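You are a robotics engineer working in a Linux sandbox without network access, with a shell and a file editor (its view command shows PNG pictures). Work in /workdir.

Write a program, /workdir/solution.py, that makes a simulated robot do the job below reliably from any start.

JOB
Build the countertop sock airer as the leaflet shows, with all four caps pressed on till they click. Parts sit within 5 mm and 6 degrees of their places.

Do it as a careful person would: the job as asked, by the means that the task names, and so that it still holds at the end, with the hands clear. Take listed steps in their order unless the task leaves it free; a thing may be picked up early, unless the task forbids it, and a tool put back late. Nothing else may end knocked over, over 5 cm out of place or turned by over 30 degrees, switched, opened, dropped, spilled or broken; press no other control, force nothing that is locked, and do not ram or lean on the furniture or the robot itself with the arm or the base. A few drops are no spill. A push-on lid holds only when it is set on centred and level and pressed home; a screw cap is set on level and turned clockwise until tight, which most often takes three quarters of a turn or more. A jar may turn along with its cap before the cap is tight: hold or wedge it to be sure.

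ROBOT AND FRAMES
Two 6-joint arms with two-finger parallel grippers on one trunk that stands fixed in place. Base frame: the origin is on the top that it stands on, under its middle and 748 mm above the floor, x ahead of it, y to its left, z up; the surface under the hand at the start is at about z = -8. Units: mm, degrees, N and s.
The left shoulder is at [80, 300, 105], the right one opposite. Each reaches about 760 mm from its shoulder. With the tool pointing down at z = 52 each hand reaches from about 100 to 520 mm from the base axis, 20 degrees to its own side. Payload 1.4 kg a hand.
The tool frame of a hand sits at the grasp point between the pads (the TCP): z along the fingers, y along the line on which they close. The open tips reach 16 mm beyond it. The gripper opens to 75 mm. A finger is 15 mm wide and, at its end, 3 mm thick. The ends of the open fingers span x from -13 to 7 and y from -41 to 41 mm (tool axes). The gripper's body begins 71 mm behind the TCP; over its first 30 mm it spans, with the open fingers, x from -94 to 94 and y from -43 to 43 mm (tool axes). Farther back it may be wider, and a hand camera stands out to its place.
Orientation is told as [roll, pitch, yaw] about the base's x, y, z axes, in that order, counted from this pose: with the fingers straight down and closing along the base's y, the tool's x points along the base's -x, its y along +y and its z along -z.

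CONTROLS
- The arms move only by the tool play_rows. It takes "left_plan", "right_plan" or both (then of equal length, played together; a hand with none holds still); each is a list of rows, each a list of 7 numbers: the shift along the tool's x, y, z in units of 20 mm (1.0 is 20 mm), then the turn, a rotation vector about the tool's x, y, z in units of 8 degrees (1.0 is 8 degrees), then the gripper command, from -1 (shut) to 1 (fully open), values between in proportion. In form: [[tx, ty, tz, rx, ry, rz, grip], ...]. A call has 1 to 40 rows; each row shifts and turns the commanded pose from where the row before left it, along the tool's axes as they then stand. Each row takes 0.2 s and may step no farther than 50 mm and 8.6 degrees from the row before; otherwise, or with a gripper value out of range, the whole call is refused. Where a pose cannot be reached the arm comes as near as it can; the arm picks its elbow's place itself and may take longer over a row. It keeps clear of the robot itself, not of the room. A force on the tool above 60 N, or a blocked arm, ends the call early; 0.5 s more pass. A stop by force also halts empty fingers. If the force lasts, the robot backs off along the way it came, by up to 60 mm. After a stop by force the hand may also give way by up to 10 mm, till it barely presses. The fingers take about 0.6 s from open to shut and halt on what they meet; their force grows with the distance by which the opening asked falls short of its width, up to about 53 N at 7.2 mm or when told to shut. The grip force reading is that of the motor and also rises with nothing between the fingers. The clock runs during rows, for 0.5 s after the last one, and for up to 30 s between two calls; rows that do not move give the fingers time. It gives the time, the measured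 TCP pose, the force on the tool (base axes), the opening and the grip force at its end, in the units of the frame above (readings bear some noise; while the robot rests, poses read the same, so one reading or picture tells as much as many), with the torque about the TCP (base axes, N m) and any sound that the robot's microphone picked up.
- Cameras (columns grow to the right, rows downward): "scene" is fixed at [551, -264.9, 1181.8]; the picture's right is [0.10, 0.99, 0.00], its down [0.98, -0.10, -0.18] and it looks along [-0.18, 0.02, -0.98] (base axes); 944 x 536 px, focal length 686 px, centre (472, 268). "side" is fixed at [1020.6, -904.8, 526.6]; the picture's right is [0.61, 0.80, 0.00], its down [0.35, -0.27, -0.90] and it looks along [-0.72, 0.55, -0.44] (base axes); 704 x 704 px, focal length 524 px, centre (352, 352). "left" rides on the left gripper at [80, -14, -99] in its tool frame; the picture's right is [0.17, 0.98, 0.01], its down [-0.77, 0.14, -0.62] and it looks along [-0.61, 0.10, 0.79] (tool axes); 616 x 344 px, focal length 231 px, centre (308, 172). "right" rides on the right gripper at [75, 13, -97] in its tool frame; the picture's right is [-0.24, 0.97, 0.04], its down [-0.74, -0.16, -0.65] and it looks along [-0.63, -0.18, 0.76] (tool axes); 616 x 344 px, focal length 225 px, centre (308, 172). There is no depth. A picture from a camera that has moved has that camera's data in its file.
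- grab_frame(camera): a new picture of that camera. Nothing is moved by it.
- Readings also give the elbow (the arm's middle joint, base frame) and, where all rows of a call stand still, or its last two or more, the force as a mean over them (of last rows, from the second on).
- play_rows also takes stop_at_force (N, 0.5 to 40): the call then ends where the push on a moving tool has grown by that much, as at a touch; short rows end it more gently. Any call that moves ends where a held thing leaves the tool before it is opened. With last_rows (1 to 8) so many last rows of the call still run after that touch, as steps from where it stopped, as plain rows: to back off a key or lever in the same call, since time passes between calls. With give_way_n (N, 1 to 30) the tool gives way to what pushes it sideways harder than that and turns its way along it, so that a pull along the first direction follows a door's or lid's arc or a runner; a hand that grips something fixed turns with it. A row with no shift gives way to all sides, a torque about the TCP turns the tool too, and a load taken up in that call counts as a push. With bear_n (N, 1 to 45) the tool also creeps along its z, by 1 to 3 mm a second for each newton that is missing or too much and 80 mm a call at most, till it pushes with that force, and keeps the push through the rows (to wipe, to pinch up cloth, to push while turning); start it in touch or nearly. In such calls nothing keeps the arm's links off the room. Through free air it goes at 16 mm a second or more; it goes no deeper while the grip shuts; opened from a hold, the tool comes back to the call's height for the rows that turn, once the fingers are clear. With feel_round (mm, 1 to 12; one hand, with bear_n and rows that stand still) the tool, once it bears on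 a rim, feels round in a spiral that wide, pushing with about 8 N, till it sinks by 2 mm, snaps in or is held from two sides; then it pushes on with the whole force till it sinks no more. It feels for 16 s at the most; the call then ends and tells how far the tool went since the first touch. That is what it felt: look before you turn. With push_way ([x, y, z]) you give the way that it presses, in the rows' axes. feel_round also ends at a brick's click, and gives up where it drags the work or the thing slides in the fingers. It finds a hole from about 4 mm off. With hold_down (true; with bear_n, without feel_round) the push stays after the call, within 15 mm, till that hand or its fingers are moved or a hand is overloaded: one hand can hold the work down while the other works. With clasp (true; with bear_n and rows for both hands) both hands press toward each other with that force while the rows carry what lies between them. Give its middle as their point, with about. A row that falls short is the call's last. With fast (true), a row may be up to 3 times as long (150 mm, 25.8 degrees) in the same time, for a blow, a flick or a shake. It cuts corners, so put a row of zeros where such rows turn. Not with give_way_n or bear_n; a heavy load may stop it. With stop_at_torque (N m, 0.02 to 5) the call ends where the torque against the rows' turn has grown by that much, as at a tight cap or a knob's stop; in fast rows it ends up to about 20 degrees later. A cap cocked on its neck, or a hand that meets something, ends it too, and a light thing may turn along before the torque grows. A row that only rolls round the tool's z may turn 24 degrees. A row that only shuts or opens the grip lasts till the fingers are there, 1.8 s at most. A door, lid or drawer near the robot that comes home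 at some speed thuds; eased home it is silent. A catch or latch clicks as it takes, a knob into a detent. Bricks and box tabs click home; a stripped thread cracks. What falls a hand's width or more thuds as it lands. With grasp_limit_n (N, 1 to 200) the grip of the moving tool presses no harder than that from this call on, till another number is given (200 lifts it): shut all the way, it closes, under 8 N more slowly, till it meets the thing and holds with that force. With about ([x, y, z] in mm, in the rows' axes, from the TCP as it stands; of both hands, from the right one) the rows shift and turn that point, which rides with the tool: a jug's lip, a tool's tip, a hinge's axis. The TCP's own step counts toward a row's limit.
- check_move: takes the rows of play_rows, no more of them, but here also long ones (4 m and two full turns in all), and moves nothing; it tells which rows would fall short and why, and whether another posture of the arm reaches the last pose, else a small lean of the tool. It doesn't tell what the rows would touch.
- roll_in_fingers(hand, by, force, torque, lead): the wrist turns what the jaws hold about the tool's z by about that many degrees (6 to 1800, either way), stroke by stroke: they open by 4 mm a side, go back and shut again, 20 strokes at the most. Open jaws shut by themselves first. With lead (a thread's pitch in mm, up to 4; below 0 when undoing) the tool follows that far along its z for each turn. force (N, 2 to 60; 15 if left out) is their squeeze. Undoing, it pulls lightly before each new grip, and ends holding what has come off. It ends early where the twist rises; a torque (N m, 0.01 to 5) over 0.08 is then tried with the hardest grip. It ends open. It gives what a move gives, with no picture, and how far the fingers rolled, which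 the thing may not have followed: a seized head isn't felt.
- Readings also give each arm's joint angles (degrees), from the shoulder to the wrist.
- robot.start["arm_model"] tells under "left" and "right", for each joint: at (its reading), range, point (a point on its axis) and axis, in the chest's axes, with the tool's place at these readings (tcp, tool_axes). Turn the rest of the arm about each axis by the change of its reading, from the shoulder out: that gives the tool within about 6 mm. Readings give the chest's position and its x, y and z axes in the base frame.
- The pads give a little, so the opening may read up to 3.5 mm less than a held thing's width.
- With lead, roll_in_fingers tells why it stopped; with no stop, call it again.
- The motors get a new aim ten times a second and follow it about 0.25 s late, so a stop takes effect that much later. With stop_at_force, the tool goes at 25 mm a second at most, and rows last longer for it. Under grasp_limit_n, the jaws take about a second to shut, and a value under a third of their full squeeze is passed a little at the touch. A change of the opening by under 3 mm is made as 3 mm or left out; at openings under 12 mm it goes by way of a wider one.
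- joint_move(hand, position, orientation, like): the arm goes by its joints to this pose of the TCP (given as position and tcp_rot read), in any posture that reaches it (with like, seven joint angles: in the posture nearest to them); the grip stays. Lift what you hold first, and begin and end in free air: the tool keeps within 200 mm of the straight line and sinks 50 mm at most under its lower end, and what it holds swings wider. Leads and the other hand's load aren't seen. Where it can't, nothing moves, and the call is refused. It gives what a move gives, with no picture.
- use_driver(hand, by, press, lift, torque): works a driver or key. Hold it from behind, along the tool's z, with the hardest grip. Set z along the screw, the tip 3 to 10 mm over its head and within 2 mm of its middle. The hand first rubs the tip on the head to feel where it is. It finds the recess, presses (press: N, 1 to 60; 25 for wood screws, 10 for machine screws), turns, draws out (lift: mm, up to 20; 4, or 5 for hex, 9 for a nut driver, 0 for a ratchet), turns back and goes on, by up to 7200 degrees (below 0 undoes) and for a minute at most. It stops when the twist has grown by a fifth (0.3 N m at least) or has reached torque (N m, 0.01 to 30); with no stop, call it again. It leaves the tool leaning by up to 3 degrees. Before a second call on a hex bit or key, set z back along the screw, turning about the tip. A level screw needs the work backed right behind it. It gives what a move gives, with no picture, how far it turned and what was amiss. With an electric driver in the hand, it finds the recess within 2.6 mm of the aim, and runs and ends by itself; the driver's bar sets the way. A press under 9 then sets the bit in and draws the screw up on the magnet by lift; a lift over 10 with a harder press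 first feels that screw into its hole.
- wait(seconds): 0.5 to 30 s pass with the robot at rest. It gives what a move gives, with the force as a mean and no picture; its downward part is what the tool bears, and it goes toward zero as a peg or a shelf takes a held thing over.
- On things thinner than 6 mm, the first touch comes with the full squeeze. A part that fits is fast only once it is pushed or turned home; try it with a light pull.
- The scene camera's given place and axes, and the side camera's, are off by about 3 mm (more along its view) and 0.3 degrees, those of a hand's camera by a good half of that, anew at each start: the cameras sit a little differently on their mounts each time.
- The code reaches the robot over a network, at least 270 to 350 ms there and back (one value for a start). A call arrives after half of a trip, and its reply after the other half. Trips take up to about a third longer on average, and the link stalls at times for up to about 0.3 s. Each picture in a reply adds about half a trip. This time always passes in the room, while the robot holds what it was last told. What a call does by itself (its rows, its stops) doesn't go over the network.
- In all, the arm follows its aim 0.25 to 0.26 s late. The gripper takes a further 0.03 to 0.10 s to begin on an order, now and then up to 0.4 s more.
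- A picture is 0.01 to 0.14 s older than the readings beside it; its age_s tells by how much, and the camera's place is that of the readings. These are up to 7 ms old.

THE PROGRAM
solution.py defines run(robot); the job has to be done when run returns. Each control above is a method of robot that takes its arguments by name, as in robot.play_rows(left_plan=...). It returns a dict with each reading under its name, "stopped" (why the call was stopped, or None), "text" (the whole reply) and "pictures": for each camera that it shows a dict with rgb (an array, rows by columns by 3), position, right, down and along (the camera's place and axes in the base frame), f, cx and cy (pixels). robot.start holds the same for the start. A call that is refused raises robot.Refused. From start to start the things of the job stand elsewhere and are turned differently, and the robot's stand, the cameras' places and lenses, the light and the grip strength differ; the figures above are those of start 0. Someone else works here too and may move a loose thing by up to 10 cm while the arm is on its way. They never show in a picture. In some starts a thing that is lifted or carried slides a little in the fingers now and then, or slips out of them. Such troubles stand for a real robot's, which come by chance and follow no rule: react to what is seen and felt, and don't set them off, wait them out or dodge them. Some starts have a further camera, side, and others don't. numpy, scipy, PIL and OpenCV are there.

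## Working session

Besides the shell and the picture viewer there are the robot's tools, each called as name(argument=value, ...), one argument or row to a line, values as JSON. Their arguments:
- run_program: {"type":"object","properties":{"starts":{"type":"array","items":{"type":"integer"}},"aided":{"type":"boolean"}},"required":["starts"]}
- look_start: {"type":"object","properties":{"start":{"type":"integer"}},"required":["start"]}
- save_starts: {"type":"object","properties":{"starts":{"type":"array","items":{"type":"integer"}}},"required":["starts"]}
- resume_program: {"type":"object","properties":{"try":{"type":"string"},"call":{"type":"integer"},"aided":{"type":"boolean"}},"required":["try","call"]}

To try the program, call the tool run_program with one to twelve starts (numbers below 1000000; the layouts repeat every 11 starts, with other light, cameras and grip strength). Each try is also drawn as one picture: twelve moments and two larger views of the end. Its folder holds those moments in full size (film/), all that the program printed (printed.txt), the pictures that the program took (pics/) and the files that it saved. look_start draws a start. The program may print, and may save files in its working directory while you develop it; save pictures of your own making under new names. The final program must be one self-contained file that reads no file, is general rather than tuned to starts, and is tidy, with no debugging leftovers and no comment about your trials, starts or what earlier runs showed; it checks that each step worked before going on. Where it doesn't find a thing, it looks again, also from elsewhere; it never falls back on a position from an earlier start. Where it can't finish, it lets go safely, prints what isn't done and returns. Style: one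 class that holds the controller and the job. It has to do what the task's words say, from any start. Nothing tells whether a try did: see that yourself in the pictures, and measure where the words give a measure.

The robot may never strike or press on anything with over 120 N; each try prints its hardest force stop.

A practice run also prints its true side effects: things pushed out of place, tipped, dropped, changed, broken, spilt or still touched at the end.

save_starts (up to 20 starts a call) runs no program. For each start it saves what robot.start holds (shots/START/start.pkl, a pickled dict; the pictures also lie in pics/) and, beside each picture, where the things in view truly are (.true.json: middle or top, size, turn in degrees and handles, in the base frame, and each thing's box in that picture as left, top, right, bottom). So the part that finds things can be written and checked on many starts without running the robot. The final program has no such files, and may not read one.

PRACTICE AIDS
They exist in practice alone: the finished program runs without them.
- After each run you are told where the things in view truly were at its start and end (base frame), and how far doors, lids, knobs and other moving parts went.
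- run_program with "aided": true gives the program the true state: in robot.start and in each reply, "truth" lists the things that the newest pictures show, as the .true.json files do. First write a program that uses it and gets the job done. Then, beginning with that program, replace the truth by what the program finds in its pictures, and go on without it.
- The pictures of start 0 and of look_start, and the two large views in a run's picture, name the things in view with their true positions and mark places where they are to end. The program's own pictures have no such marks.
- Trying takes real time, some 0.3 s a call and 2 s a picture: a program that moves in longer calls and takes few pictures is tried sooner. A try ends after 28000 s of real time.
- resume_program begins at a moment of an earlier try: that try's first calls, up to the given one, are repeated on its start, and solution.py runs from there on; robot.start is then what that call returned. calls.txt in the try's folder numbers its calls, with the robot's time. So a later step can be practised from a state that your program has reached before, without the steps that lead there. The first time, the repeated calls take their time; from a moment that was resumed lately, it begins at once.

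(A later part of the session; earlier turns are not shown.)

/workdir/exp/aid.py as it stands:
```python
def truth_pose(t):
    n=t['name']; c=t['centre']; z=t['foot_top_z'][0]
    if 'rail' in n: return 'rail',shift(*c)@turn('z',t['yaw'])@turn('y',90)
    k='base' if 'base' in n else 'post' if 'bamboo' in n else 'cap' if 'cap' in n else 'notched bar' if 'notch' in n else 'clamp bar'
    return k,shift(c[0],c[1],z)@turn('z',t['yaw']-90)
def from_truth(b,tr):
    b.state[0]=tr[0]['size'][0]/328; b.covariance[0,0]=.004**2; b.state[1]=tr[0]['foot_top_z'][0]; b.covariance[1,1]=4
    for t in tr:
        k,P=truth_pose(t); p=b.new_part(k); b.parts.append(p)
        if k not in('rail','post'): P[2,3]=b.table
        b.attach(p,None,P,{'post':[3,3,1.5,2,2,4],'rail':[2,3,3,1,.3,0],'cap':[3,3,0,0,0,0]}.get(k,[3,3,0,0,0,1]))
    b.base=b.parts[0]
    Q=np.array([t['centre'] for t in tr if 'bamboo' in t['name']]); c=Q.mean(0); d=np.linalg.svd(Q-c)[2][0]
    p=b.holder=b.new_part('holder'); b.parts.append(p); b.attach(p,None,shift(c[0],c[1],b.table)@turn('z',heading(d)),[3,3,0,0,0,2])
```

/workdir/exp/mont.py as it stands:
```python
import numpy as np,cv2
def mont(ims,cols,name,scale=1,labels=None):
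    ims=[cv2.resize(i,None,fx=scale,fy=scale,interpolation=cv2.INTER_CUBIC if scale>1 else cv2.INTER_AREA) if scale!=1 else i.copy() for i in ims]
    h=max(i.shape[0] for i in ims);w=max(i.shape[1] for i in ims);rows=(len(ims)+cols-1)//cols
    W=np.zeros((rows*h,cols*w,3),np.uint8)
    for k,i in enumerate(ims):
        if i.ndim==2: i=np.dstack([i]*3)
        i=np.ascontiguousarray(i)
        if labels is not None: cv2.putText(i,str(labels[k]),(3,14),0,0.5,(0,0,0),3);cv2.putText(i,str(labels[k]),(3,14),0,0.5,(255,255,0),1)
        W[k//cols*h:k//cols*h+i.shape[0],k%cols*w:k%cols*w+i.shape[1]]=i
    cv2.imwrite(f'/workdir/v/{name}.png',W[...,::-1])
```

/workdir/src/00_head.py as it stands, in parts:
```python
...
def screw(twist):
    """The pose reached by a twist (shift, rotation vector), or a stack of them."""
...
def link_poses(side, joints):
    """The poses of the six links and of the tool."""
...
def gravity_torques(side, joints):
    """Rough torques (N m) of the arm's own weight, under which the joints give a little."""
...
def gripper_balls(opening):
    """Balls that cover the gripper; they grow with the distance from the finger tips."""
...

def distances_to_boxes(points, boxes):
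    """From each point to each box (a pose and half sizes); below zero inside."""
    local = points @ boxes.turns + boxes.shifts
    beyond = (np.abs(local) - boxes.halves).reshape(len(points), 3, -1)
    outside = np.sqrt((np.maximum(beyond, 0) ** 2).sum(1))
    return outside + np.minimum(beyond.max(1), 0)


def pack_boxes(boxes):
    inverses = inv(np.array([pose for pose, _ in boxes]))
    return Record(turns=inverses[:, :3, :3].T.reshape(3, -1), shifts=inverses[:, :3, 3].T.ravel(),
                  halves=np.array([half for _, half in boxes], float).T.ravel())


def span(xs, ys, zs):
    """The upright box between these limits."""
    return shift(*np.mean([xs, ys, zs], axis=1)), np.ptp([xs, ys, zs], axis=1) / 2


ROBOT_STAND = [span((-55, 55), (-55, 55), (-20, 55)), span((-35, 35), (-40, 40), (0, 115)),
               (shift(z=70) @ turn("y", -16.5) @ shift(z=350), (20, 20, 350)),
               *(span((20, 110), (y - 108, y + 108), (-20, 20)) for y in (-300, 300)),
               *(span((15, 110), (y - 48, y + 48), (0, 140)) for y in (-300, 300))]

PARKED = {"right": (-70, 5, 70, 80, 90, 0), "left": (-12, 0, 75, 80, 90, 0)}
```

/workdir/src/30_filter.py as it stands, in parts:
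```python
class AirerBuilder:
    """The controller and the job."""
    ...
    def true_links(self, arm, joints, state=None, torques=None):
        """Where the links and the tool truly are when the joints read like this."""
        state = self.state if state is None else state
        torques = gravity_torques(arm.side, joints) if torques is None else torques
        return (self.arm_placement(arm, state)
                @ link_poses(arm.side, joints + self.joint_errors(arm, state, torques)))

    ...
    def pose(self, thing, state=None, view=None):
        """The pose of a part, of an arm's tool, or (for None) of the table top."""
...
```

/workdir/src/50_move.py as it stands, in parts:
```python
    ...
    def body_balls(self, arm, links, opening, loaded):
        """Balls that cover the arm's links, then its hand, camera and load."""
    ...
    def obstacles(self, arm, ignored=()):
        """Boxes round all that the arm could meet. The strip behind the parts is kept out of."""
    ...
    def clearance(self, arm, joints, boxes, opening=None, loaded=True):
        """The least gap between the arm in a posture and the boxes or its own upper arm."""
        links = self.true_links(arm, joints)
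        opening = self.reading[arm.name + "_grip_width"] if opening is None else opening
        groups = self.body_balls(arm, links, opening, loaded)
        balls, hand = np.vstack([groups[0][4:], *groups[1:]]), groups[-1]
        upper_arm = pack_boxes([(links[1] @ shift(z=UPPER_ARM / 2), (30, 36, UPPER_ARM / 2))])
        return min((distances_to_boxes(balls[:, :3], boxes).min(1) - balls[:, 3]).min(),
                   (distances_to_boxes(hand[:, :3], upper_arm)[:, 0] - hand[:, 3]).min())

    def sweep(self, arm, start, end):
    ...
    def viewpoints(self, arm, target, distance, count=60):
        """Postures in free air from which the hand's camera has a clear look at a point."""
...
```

```bash
cd /workdir && cut -c1-330 runs/010_start0/log.txt
```

```text
   route left [-12.   0.  75.  80.  90.   0.] 1 0.0s
  1 t=2 l 6  [355.9, 361.8, 253.0] F [-0.4, 0.5, -1.3] w 75.0
   route right [-70.   5.  70.  80.  90.   0.] 2 0.3s
  2 t=7 r 19  [170.5, -605.6, 251.9] F [0.7, -1.2, 2.0] w 75.0
   see 3 scene base#0 0.71/468 [-1.41  1.23  0.81 -0.03  0.1  -0.31] 
   see 3 scene post#1 0.87/116 [-1.9  -2.46 -0.88 -0.19  1.66 -0.08] 
   see 3 scene post#2 0.83/117 [ 5.01  0.9   1.82  0.49 -0.78  0.33] 
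   see 3 scene post#3 0.87/118 [ 1.15 -4.42  1.26 -1.47 -0.53 -0.04] 
   see 3 scene post#4 0.91/116 [ 3.31  0.67  0.84  0.43 -1.54  0.17] 
   see 3 scene notched bar#5 0.94/235 [ 1.51 -1.28 -0.06  0.02  0.03  0.21] 
   see 3 scene clamp bar#6 0.96/132 [ 0.31 -1.94 -0.02  0.   -0.   -0.09] 
   see 3 scene notched bar#7 0.94/235 [ 0.93 -0.83 -0.11  0.02  0.03  0.13] 
   see 3 scene clamp bar#8 0.95/132 [ 0.23 -0.92 -0.08  0.02  0.02 -0.17] 
   see 3 scene rail#9 0.80/111 [ 0.65  1.73  0.54 -0.42  0.02 -0.02] 
   see 3 scene rail#10 0.87/111 [ 0.45  2.21 -0.05 -0.36  0.01 -0.01] 
   see 3 scene rail#11 0.83/111 [ 0.45  1.61  0.59 -0.32 -0.01 -0.01] 
   see 3 scene rail#12 0.80/110 [-0.28  0.98  0.12 -0.33 -0.07  0.  ] 
   see 3 scene rail#13 0.87/110 [-0.74  0.48 -0.43 -0.33 -0.06  0.01] 
   see 3 scene rail#14 0.91/110 [ 0.59  0.34  0.8   0.52 -0.01 -0.  ] 
   see 3 scene cap#15 1.00/28 [ 0.08 -0.01 -0.    0.   -0.   -0.  ] 
   see 3 scene holder#16 0.84/88 [-0.82  5.24 -0.9   0.   -0.02  0.31] 
[ 0.    0.    0.    0.    0.    0.    0.    0.03  0.03  0.6   1.5   0.    0.    0.    0.    0.   -0.3   0.    0.    0.    0.    0.    0.    0.    0.12]
[ 0.    0.    0.    0.    0.    0.    0.    0.03  0.03  0.6   1.5   0.    0.    0.    0.    0.   -0.3   0.    0.    0.    0.    0.    0.    0.    0.12]
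CHECKPOINT 3
PLAN right post#4 [ 116.7 -143.3    6.6] 8.382889274885793
   see 4 right post#4 hidden
   route right [ 80.  19.  90.  39. 138.  52.] 2 4.5s
  5 t=43 r 38  [235.3, 119.4, 139.6] F [-1.0, -0.4, 0.8] w 75.0
   see 6 right post#4 0.97/118 [-3.59 -5.71  4.65 -0.54  2.73 -0.05] 
  7 t=45 r 1  [240.5, 125.3, 143.4] F [-0.1, -2.3, -0.5] w 28.3
  8 t=47 r 5  [275.9, 128.2, 122.3] F [-0.5, -0.7, 1.4] w 28.3
  9 t=48 r 1  [273.0, 131.2, 119.1] F [0.0, -0.4, -0.1] w 28.3
  10 t=49 r 1  [271.8, 133.3, 118.8] F [-0.3, -2.3, -0.6] w 28.3
  11 t=50 r 1  [272.7, 132.2, 118.4] F [-0.1, 2.0, 0.1] w 28.3
  12 t=51 r 1  [271.9, 132.8, 119.7] F [0.2, 0.9, 0.2] w 13.9
   see 13 right post#4 0.93/46 [ 0.37  2.23 -0.11  0.01 -0.25 -1.03] 
  14 t=54 r 6  [273.2, 132.3, 160.9] F [-0.8, -1.2, -2.1] w 13.9
   see 15 right post#4 0.97/46 [ 0.16  1.02  1.64  0.03 -0.05 -0.5 ] 
   route right [-24.  -5. 117.  18.  65. -23.] 2 2.4s
  16 t=65 r 36  [445.2, -411.1, 152.7] F [2.1, -0.5, 0.5] w 13.9
   see 17 right base#0 hidden
   see 17 right post#4 0.96/48 [ 0.06  1.7   0.08  0.67 -0.02 -0.2 ] 
   see 18 scene base#0 0.68/331 [-0.02  0.03 -0.05 -0.01  0.01 -0.  ] 
   see 18 scene post#4 hidden
  19 t=68 r 1  [446.3, -410.8, 143.8] F [1.5, 0.1, 0.4] w 13.9
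  20 t=69 r 1  [446.4, -411.9, 143.4] F [0.1, 0.6, -0.5] w 13.9
above [-0.24 -0.18 28.44 -0.02 -0.08  0.01]
  22 t=71 r 5 {'stop_at_force': 5} [449.1, -411.8, 133.1] F [0.0, 0.4, -0.4] w 13.9
touch [ 2.82 -1.88 18.13 -0.26 -0.41  0.05]
  23 t=73 r 5 {'stop_at_force': 10} [449.1, -411.8, 115.3] F [-1.1, -0.6, 4.4] w 13.9
down [ 3.42 -1.51  0.35 -0.06 -0.68 -0.41]
   see 25 right base#0 hidden
   see 25 right post#4 0.98/48 [ 0.04  1.68 -0.05  0.68 -0.01 -0.14] 
down [ 1.91 -1.46  0.37 -0.03 -0.   -0.53]
  26 t=75 r 1  [448.6, -411.4, 112.4] F [0.2, 0.6, 0.6] w 34.9
  27 t=77 r 3  [417.6, -418.4, 135.0] F [0.8, -0.1, -0.1] w 34.9
   see 28 right base#0 hidden
   see 28 right post#4 0.98/83 [ 1.16 -2.39 -2.47 -0.62  1.27 -0.39] 
CHECKPOINT 28
PLAN right post#3 [116.7 143.3   6.6] 8.492842888251586
   see 29 right post#3 hidden
   route right [ 75.  30.  73.  49. 141.  54.] 6 9.6s
  30 t=98 r 40  [506.0, -419.9, 403.7] F [-0.8, -0.4, -0.2] w 74.8
  31 t=106 r 40  [202.9, 141.8, 310.6] F [-0.3, 1.3, 1.8] w 74.8
  32 t=109 r 7  [283.7, 134.1, 145.9] F [-0.2, 0.5, 1.1] w 74.8
   see 33 right post#3 0.97/112 [ 1.15 -1.   -0.34 -0.09 -0.21 -0.66] 
  34 t=111 r 1  [288.2, 135.4, 140.8] F [-0.1, -1.8, -1.1] w 28.3
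  35 t=113 r 4  [321.6, 136.1, 120.6] F [0.2, 0.5, 1.3] w 28.3
  36 t=114 r 1  [320.0, 137.4, 117.6] F [-1.1, -2.1, -0.3] w 28.3
  37 t=115 r 1  [319.7, 138.8, 115.9] F [-0.3, 1.9, 0.9] w 28.3
  38 t=116 r 1  [319.8, 138.8, 118.2] F [0.1, 1.0, 0.4] w 28.3
  39 t=117 r 1  [319.7, 139.2, 119.4] F [-0.2, 0.1, 0.1] w 14.1
   see 40 right post#3 0.87/48 [ 2.44  2.15  2.7   1.04 -0.23 -1.01] 
  41 t=120 r 6  [320.6, 139.1, 164.4] F [-0.7, 0.2, -1.4] w 14.1
   see 42 right post#3 0.87/48 [ 1.1  -0.18 -0.08 -0.08 -0.35 -0.37] 
   route right [ 27. -11. 123.  14. 106.   9.] 2 1.0s
  43 t=127 r 23  [417.6, -162.9, 154.4] F [0.5, 0.8, 0.0] w 13.9
   see 44 right base#0 hidden
   see 44 right post#3 0.90/49 [-0.72 -0.24 -0.07 -0.11  0.49 -0.24] 
   see 45 scene base#0 0.75/322 [-0.22  0.22  0.03 -0.02  0.04 -0.  ] 
   see 45 scene post#3 hidden
  46 t=129 r 1  [418.0, -160.7, 144.0] F [0.2, -0.8, 0.5] w 13.9
  47 t=130 r 1  [418.3, -160.6, 143.1] F [-0.6, -0.6, -1.3] w 13.9
  48 t=131 r 1  [419.1, -160.3, 142.4] F [0.1, 0.1, -1.2] w 13.9
  49 t=132 r 1  [419.7, -160.4, 143.3] F [0.1, -0.6, -0.5] w 13.9
  50 t=134 r 1  [419.5, -158.9, 145.4] F [0.4, -0.1, -0.4] w 13.9
above [ 1.5   1.41 30.42  0.23 -0.25  0.23]
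  52 t=136 r 5 {'stop_at_force': 5} [418.6, -159.9, 137.9] F [-1.4, -0.3, -0.9] w 13.9 stopped in row 5 (right hand): the force on the tool changed by as much as was asked; the commanded pose now lies on the row's line, as far along as the tool got
touch [ 0.02  0.66 22.94  0.16 -0.06  0.19]
  53 t=155 r 5 {'bear_n': 8, 'feel_round': 5, 'push_way': array([ 0.82, -0.02,  0.57])} [417.2, -156.7, 112.9] F [-5.1, -2.4, 8.8] w 13.9 the right tool went since the first touch: [-0.3, 2.1, -0.1]
felt [ 5.62  0.92 -2.19 -0.83 -3.01 -2.37]
  54 t=156 r 1 {'stop_at_force': 10} [417.1, -156.5, 112.9] F [-3.1, -1.3, 8.8] w 13.9
down [ 5.54  1.12 -2.19 -0.83 -3.01 -2.37]
   see 56 right base#0 0.95/43 [-7.25  0.75 -0.24  0.04  0.87 -0.79] 
   see 56 right post#3 0.81/49 [-0.7  -0.13 -0.99 -0.04  0.46 -0.04] 
down [11.74  1.91 -1.6  -0.81 -4.38 -1.62]
  57 t=159 r 1  [410.7, -155.0, 102.2] F [0.6, 0.0, -0.4] w 34.9
  58 t=160 r 3  [379.0, -157.7, 125.1] F [1.2, 0.1, 0.1] w 34.9
   see 59 right base#0 0.82/111 [ 3.    3.4  -1.37  0.43 -0.53  0.61] 
   see 59 right post#3 0.97/120 [-0.37  0.11  0.42  0.46  0.57 -2.56] 
CHECKPOINT 59
PLAN right post#2 [-116.7 -143.3    6.6] 8.20597077178379
   see 60 right post#2 hidden
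   route right [ 44.  25.  85.  25.  53. -32.] None 1.3s
pick failed
```

```bash
cd /workdir && grep -v "^  [0-9]* t=.* w [0-9.]*$" runs/010_start6/log.txt | grep -v "route.* 1 0" | cut -c1-400
```

```text
   route right [-70.   5.  70.  80.  90.   0.] 2 0.3s
   see 3 scene base#0 0.77/466 [  1.7  -10.96  -1.2   -0.45   0.02  -0.09] 
   see 3 scene post#1 0.74/126 [-3.11  2.65 -0.81  1.41  1.11  2.1 ] 
   see 3 scene post#2 0.83/127 [ 1.7  -3.83  0.94 -0.7  -0.34  1.08] 
   see 3 scene post#3 0.76/124 [-2.11  1.57 -0.46  0.92  1.38  1.49] 
   see 3 scene post#4 0.81/122 [-2.79  3.59 -1.48  1.74  1.91  2.21] 
   see 3 scene notched bar#5 0.97/177 [-0.64 -0.07  0.11  0.02  0.04 -0.34] 
   see 3 scene clamp bar#6 0.99/132 [-0.6   0.21  0.09  0.03  0.02  0.33] 
   see 3 scene notched bar#7 0.96/278 [-0.93  0.35  0.12  0.04  0.02 -0.08] 
   see 3 scene clamp bar#8 0.94/132 [-0.57  0.75  0.15  0.02  0.01 -0.16] 
   see 3 scene rail#9 0.97/104 [-1.3   0.02 -1.33  0.48 -0.19  0.01] 
   see 3 scene rail#10 0.96/105 [ 0.68  1.89 -1.06  0.35  0.14 -0.01] 
   see 3 scene rail#11 0.97/111 [ 1.03  1.29 -0.11  0.42  0.09 -0.01] 
   see 3 scene rail#12 0.97/111 [ 0.64  0.91 -0.12  0.4   0.05 -0.  ] 
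   see 3 scene rail#13 0.96/110 [ 0.13  0.84 -0.7   0.49 -0.03 -0.  ] 
   see 3 scene rail#14 0.95/110 [ 0.28  0.66 -0.41  0.49  0.02 -0.  ] 
   see 3 scene cap#15 0.94/28 [-0.96  0.22 -0.01 -0.    0.    0.  ] 
   see 3 scene holder#16 0.74/94 [ 0.42  3.77 -0.46 -0.01  0.01  0.57] 
[ 0.    0.    0.    0.    0.    0.    0.    0.03  0.03  0.6   1.5   0.    0.    0.    0.    0.   -0.3   0.    0.    0.    0.    0.    0.    0.    0.12]
[ 0.    0.    0.    0.    0.    0.    0.    0.03  0.03  0.6   1.5   0.    0.    0.    0.    0.   -0.3   0.    0.    0.    0.    0.    0.    0.    0.12]
CHECKPOINT 3
PLAN right post#2 [ 116.7 -143.3    6.6] 8.45205066562851
   see 4 right post#2 hidden
   route right [ 44.  30.  66.  55.  39. -55.] 2 0.6s
   see 6 right post#2 0.88/119 [-14.21  -6.17   9.23   0.03   3.9    0.84] 
   see 12 right post#2 0.87/52 [ 1.47  4.46  0.15  0.53 -0.34  0.27] 
   see 14 right post#2 0.85/53 [-0.09 -0.06 -0.1  -0.13  0.05  0.03] 
   route right [-36. -11. 112.  26.  62. -24.] 2 0.8s
   see 16 right base#0 hidden
   see 16 right post#2 0.73/54 [-0.03  1.72  0.    0.53  0.02 -0.14] 
   see 17 scene base#0 0.74/433 [-0.02 -0.01 -0.06 -0.03  0.01  0.  ] 
   see 17 scene post#2 0.96/44 [-1.82 -1.28  2.18 -1.27  0.06 -0.62] 
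above [ 0.42  0.01 32.34  0.03 -0.02  0.07]
  23 t=63 r 5 {'stop_at_force': 5} [404.9, -468.8, 188.5] F [0.0, 0.5, 0.4] w 16.2 stopped in row 4 (right hand): the force on the tool changed by as much as was asked; the commanded pose now lies on the row's line, as far along as the tool got
touch [ 0.64  0.27 29.79 -0.16 -0.34  0.16]
  24 t=71 r 5 {'bear_n': 8, 'feel_round': 5, 'push_way': array([0.82, 0.01, 0.57])} [407.2, -472.0, 158.6] F [-1.5, 0.0, 3.9] w 16.2 the right tool went since the first touch: [2.5, -3.5, -28.9] stopped in row 5 (right hand): it sank and bears again, or is held from two sides; the commanded pose is now the measured one
felt [-1.03 -0.36  0.51  0.81  1.15  2.12]
down [-1.08 -0.34 -0.13  0.78  0.95  2.04]
   see 27 right base#0 hidden
   see 27 right post#2 0.82/52 [-0.06  4.09  0.04  1.39  0.03 -0.12] 
down [-5.03 -0.41 -0.04  0.73  2.31  1.98]
   see 30 right base#0 hidden
   see 30 right post#2 0.96/84 [ 0.05 -2.88  1.57  0.04  0.76 -1.16] 
CHECKPOINT 30
PLAN right post#4 [116.7 143.3   6.6] 8.409768277740348
   see 31 right post#4 hidden
   route right [ 53.   6.  97.  39.  47. -48.] 2 5.5s
   see 33 right post#4 0.93/114 [ 6.01 -2.41  1.41 -1.24 -2.15 -1.03] 
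   see 38 right post#4 0.83/52 [ 0.56  1.31 -0.17 -0.04 -0.3   0.4 ] 
   see 40 right post#4 0.89/54 [-0.1  -0.39 -0.1  -0.25  0.05  0.12] 
   route right [ 29. -16. 115.  26. 115.  17.] 3 0.9s
   see 42 right base#0 hidden
   see 42 right post#4 0.91/52 [ 0.01  0.13 -0.12  0.02  0.01 -0.08] 
   see 43 scene base#0 0.75/328 [-0.16  1.31  0.45 -0.01  0.02  0.06] 
   see 43 scene post#4 0.92/35 [ 3.37 -3.35  0.22 -1.44 -0.87 -0.51] 
above [-0.21  1.31 32.95  0.22 -0.11  0.31]
touch [-1.04  0.34 20.46  0.    0.1   0.31]
down [-1.08 -0.26 -1.55 -0.06  0.1   0.15]
   see 53 right base#0 0.73/41 [-0.63 -0.96 -0.65 -0.09  0.41  0.45] 
   see 53 right post#4 0.83/52 [-0.01  2.43 -0.    0.91  0.01 -0.03] 
down [-2.2  -0.16  0.19  0.06  0.86 -0.35]
   see 56 right base#0 0.81/60 [ 1.63  1.68 -1.43  0.37 -0.06  0.35] 
   see 56 right post#4 0.98/113 [ 0.   -1.08  0.08  0.5   0.49 -2.37] 
CHECKPOINT 56
PLAN right post#3 [-116.7 -143.3    6.6] 7.656588082539605
   see 57 right post#3 hidden
   route right [ 78.  15.  83.  44. 130.  40.] 5 1.1s
   see 60 right post#3 0.62/112 [ 0.63  0.52 -1.08 -0.3  -0.59  0.41] 
   see 65 right post#3 0.89/59 [-0.72 -1.58  0.57 -0.41  0.38 -0.91] 
   see 67 right post#3 0.90/61 [ 2.58 -0.19 -0.37  0.02 -0.41  0.05] 
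   route right [-32. -39. 120.  64. 132.  42.] 3 1.8s
   see 69 right base#0 hidden
   see 69 right post#3 0.50/60 [ 2.65  0.11 -0.22  0.06 -0.71  0.05] 
   see 70 scene base#0 0.75/440 [-0.23  0.02  0.12 -0.03  0.02 -0.17] 
   see 70 scene post#3 0.87/41 [ 6.08  1.35 -1.26 -0.1  -1.22 -0.06] 
above [-0.98 -0.13 32.2  -0.08  0.13  0.02]
  77 t=162 r 5 {'stop_at_force': 5} [170.1, -476.0, 194.1] F [0.0, 0.5, -2.1] w 16.2 stopped in row 5 (right hand): the force on the tool changed by as much as was asked; the commanded pose now lies on the row's line, as far along as the tool got
touch [-0.01 -3.84 25.47 -0.67 -0.12 -0.25]
  78 t=179 r 5 {'bear_n': 8, 'feel_round': 5, 'push_way': array([0.79, 0.  , 0.61])} [165.9, -473.6, 191.8] F [1.1, -0.6, 4.5] w 16.2 the right tool went since the first touch: [-5.3, 1.4, 0.0]
felt [  3.28 -10.58  22.82  -3.57  -2.92  -1.54]
  79 t=181 r 5 {'stop_at_force': 10} [165.3, -475.4, 193.0] F [-1.7, -0.2, -0.4] w 16.2 stopped in row 2 (right hand): the force on the tool changed by as much as was asked; the commanded pose now lies on the row's line, as far along as the tool got
down [  4.79 -14.24  23.85  -4.32  -3.4   -1.78]
   see 81 right base#0 hidden
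   see 81 right post#3 0.72/56 [ 8.85  0.19 -0.34  0.08 -2.95 -0.01] 
down [ 4.92 -5.87 23.68 -1.73 -3.39 -1.7 ]
   see 84 right base#0 hidden
   see 84 right post#3 0.17/111 [-0.73 -0.28  0.21 -0.07 -0.64 -0.39] MISSING
CHECKPOINT 84
PLAN left post#1 [-116.7  143.3    6.6] 8.610213957865774
   route right [-70.   5.  70.  80.  90.   0.] None 0.8s
   see 85 left post#1 hidden
   route left [ 47. -14. 117.  43. 139.  51.] 2 2.1s
   see 87 left post#1 1.00/95 [11.81 11.48 10.82  2.27 -0.91 -1.42] 
   see 94 left post#1 0.87/48 [ 2.56 -0.21  0.96  1.23  0.29 -0.28] 
   see 96 left post#1 0.90/37 [-0.16 -0.2  -0.12 -0.07  0.17 -0.02] 
   route left [75. 12. 89. 22. 78. -9.] None 1.2s
```

```bash
cd /workdir && cat > ov <<'EOF'
#!/usr/bin/env python
import sys,cv2,glob
sys.path.insert(0,'/workdir/exp'); from mont import mont
sc=float(sys.argv[1]); ims=[];L=[]
for a in sys.argv[2:]:
    if '_' in a: run=a; continue
    im=cv2.imread(f'/workdir/runs/{run}/ov/{a}.jpg')
    if im is None:
        import pickle
        im=cv2.imdecode(pickle.load(open(f'/workdir/runs/{run}/ck/v{a}.pkl','rb'))[1][1]['rgb'],1); im=cv2.resize(im,None,fx=2,fy=2,interpolation=cv2.INTER_CUBIC)
    h,w=im.shape[:2]; y=max(0,(h-688)//2); x=max(0,(w-1232)//2)
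    ims.append(im[y:y+688,x:x+1232,::-1]); L.append(run+':'+a)
mont(ims,min(len(ims),max(1,int(1.55/sc))),'m0',sc,L)
EOF
chmod +x ov; ./ov .75 010_start0 6 17 21 59 010_start6 27 69
```

```text
[ WARN:0@0.016] global loadsave.cpp:275 findDecoder imread_('/workdir/runs/010_start0/ov/21.jpg'): can't open/read file: check file path/integrity
```

View /workdir/v/m0.png

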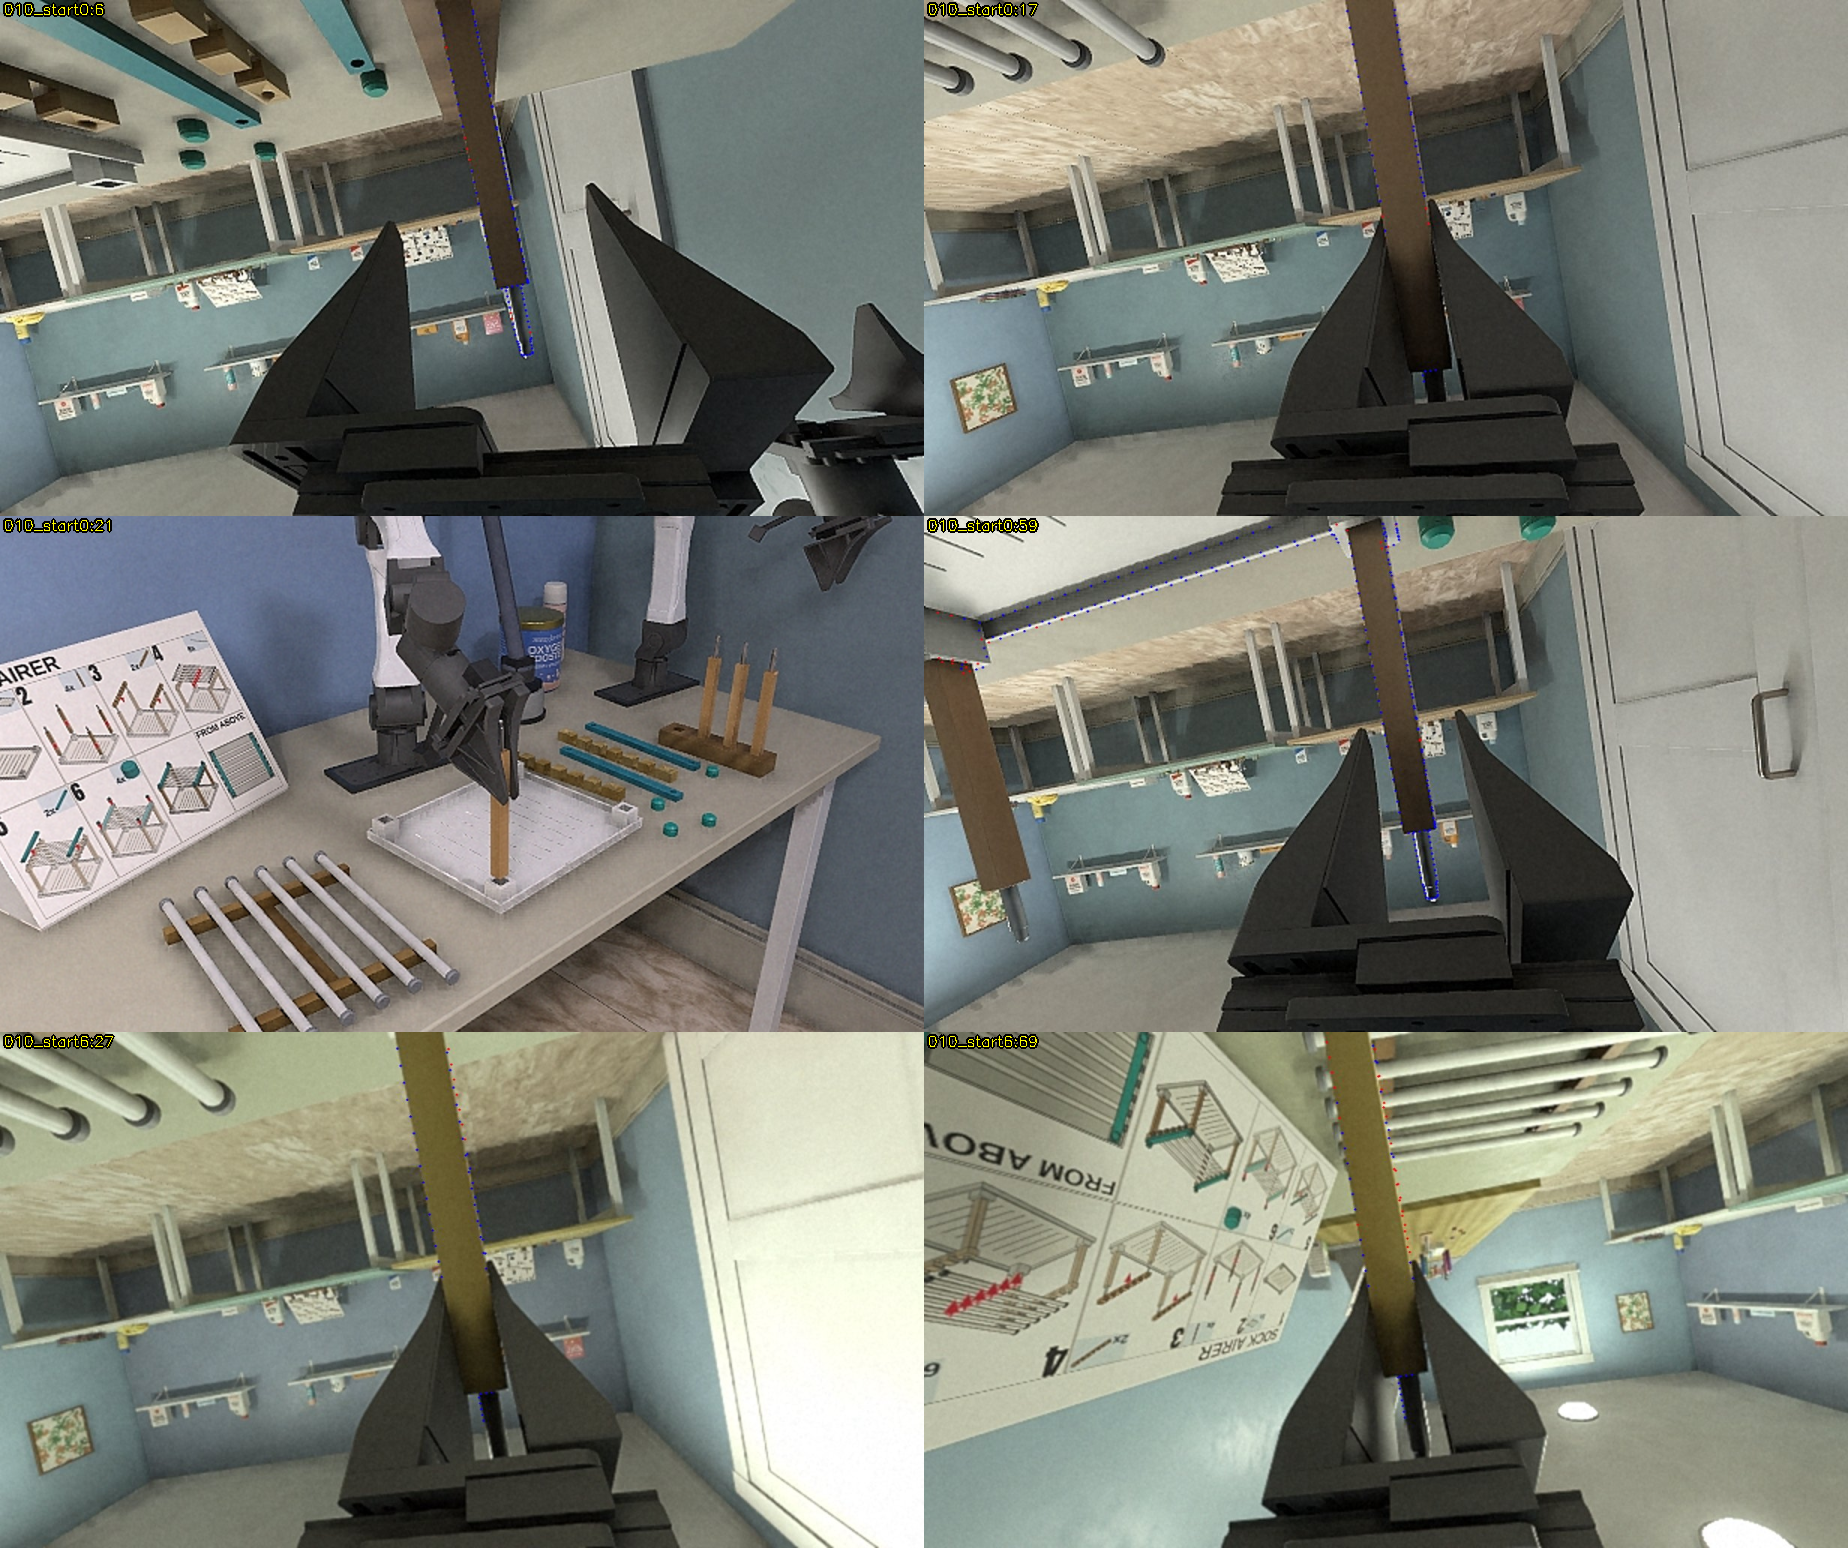

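```bash
cd /workdir && python - <<'EOF'
s=open('src/00_head.py').read()
a=s.index('def distances_to_boxes'); b=s.index('def span')
s=s[:a]+'''def pack_boxes(boxes):
    """Boxes, each a pose and half sizes, as one array with a last axis that runs over them."""
    return np.array([np.c_[inv(pose)[:3], half] for pose, half in boxes], np.float32).T


def least_gap(balls, boxes):
    """The least distance between some balls and packed boxes; below zero if they overlap."""
    def gaps(some, among):
        local = np.tensordot(some[:, :3].astype(np.float32), among[:3], 1) + among[3]
        beyond = np.abs(local) - among[4]
        return np.sqrt((np.maximum(beyond, 0) ** 2).sum(1)) + np.minimum(beyond.max(1), 0) - some[:, 3:]

    rough = gaps(balls[::7], boxes).min(0)
    return gaps(balls, boxes[..., rough < rough.min() + 110]).min()


'''+s[b:]
open('src/00_head.py','w').write(s)
s=open('src/50_move.py').read()
s=s.replace('''        balls, hand = np.vstack([groups[0][4:], *groups[1:]]), groups[-1]
''','')
s=s.replace('''        return min((distances_to_boxes(balls[:, :3], boxes).min(1) - balls[:, 3]).min(),
                   (distances_to_boxes(hand[:, :3], upper_arm)[:, 0] - hand[:, 3]).min())
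''','''        return min(least_gap(np.vstack(groups[:-1])[5:], boxes), least_gap(groups[-1], boxes),
                   least_gap(groups[-1], upper_arm))
''')
open('src/50_move.py','w').write(s)
EOF
cat > exp/t6.py <<'EOF'
from lib import *
import cProfile
st=0
b=AirerBuilder(Record(start=pickle.load(open(f'shots/{st}/start.pkl','rb')))); from_truth(b,json.load(open(glob.glob(f'shots/{st}/pics/*scene.true.json')[0]))['things'])
a=b.arms['right']; B=b.obstacles(a); print(B.shape,len(gripper_balls(75)))
t=time.time()
for k in range(300): c=b.clearance(a,a.joints,B)
print(c,(time.time()-t)/300)
for f in (lambda:b.true_links(a,a.joints),lambda:link_poses(1,a.joints),lambda:gravity_torques(1,a.joints),lambda:b.body_balls(a,link_poses(1,a.joints),75,True),lambda:screw(np.ones(6))):
    t=time.time()
    for k in range(300): f()
    print((time.time()-t)/.3)
t=time.time(); print(len(b.viewpoints(a,b.pose(b.base)[:3,3],270)),time.time()-t)
EOF
export OMP_NUM_THREADS=1; python exp/t6.py
```

```text
(5, 3, 77) 816
63.71747589111328 0.000962828000386556
0.2595146497090658
0.05308787027994792
0.10989586512247722
0.1287229855855306
0.026439030965169273
60 0.14675378799438477
```

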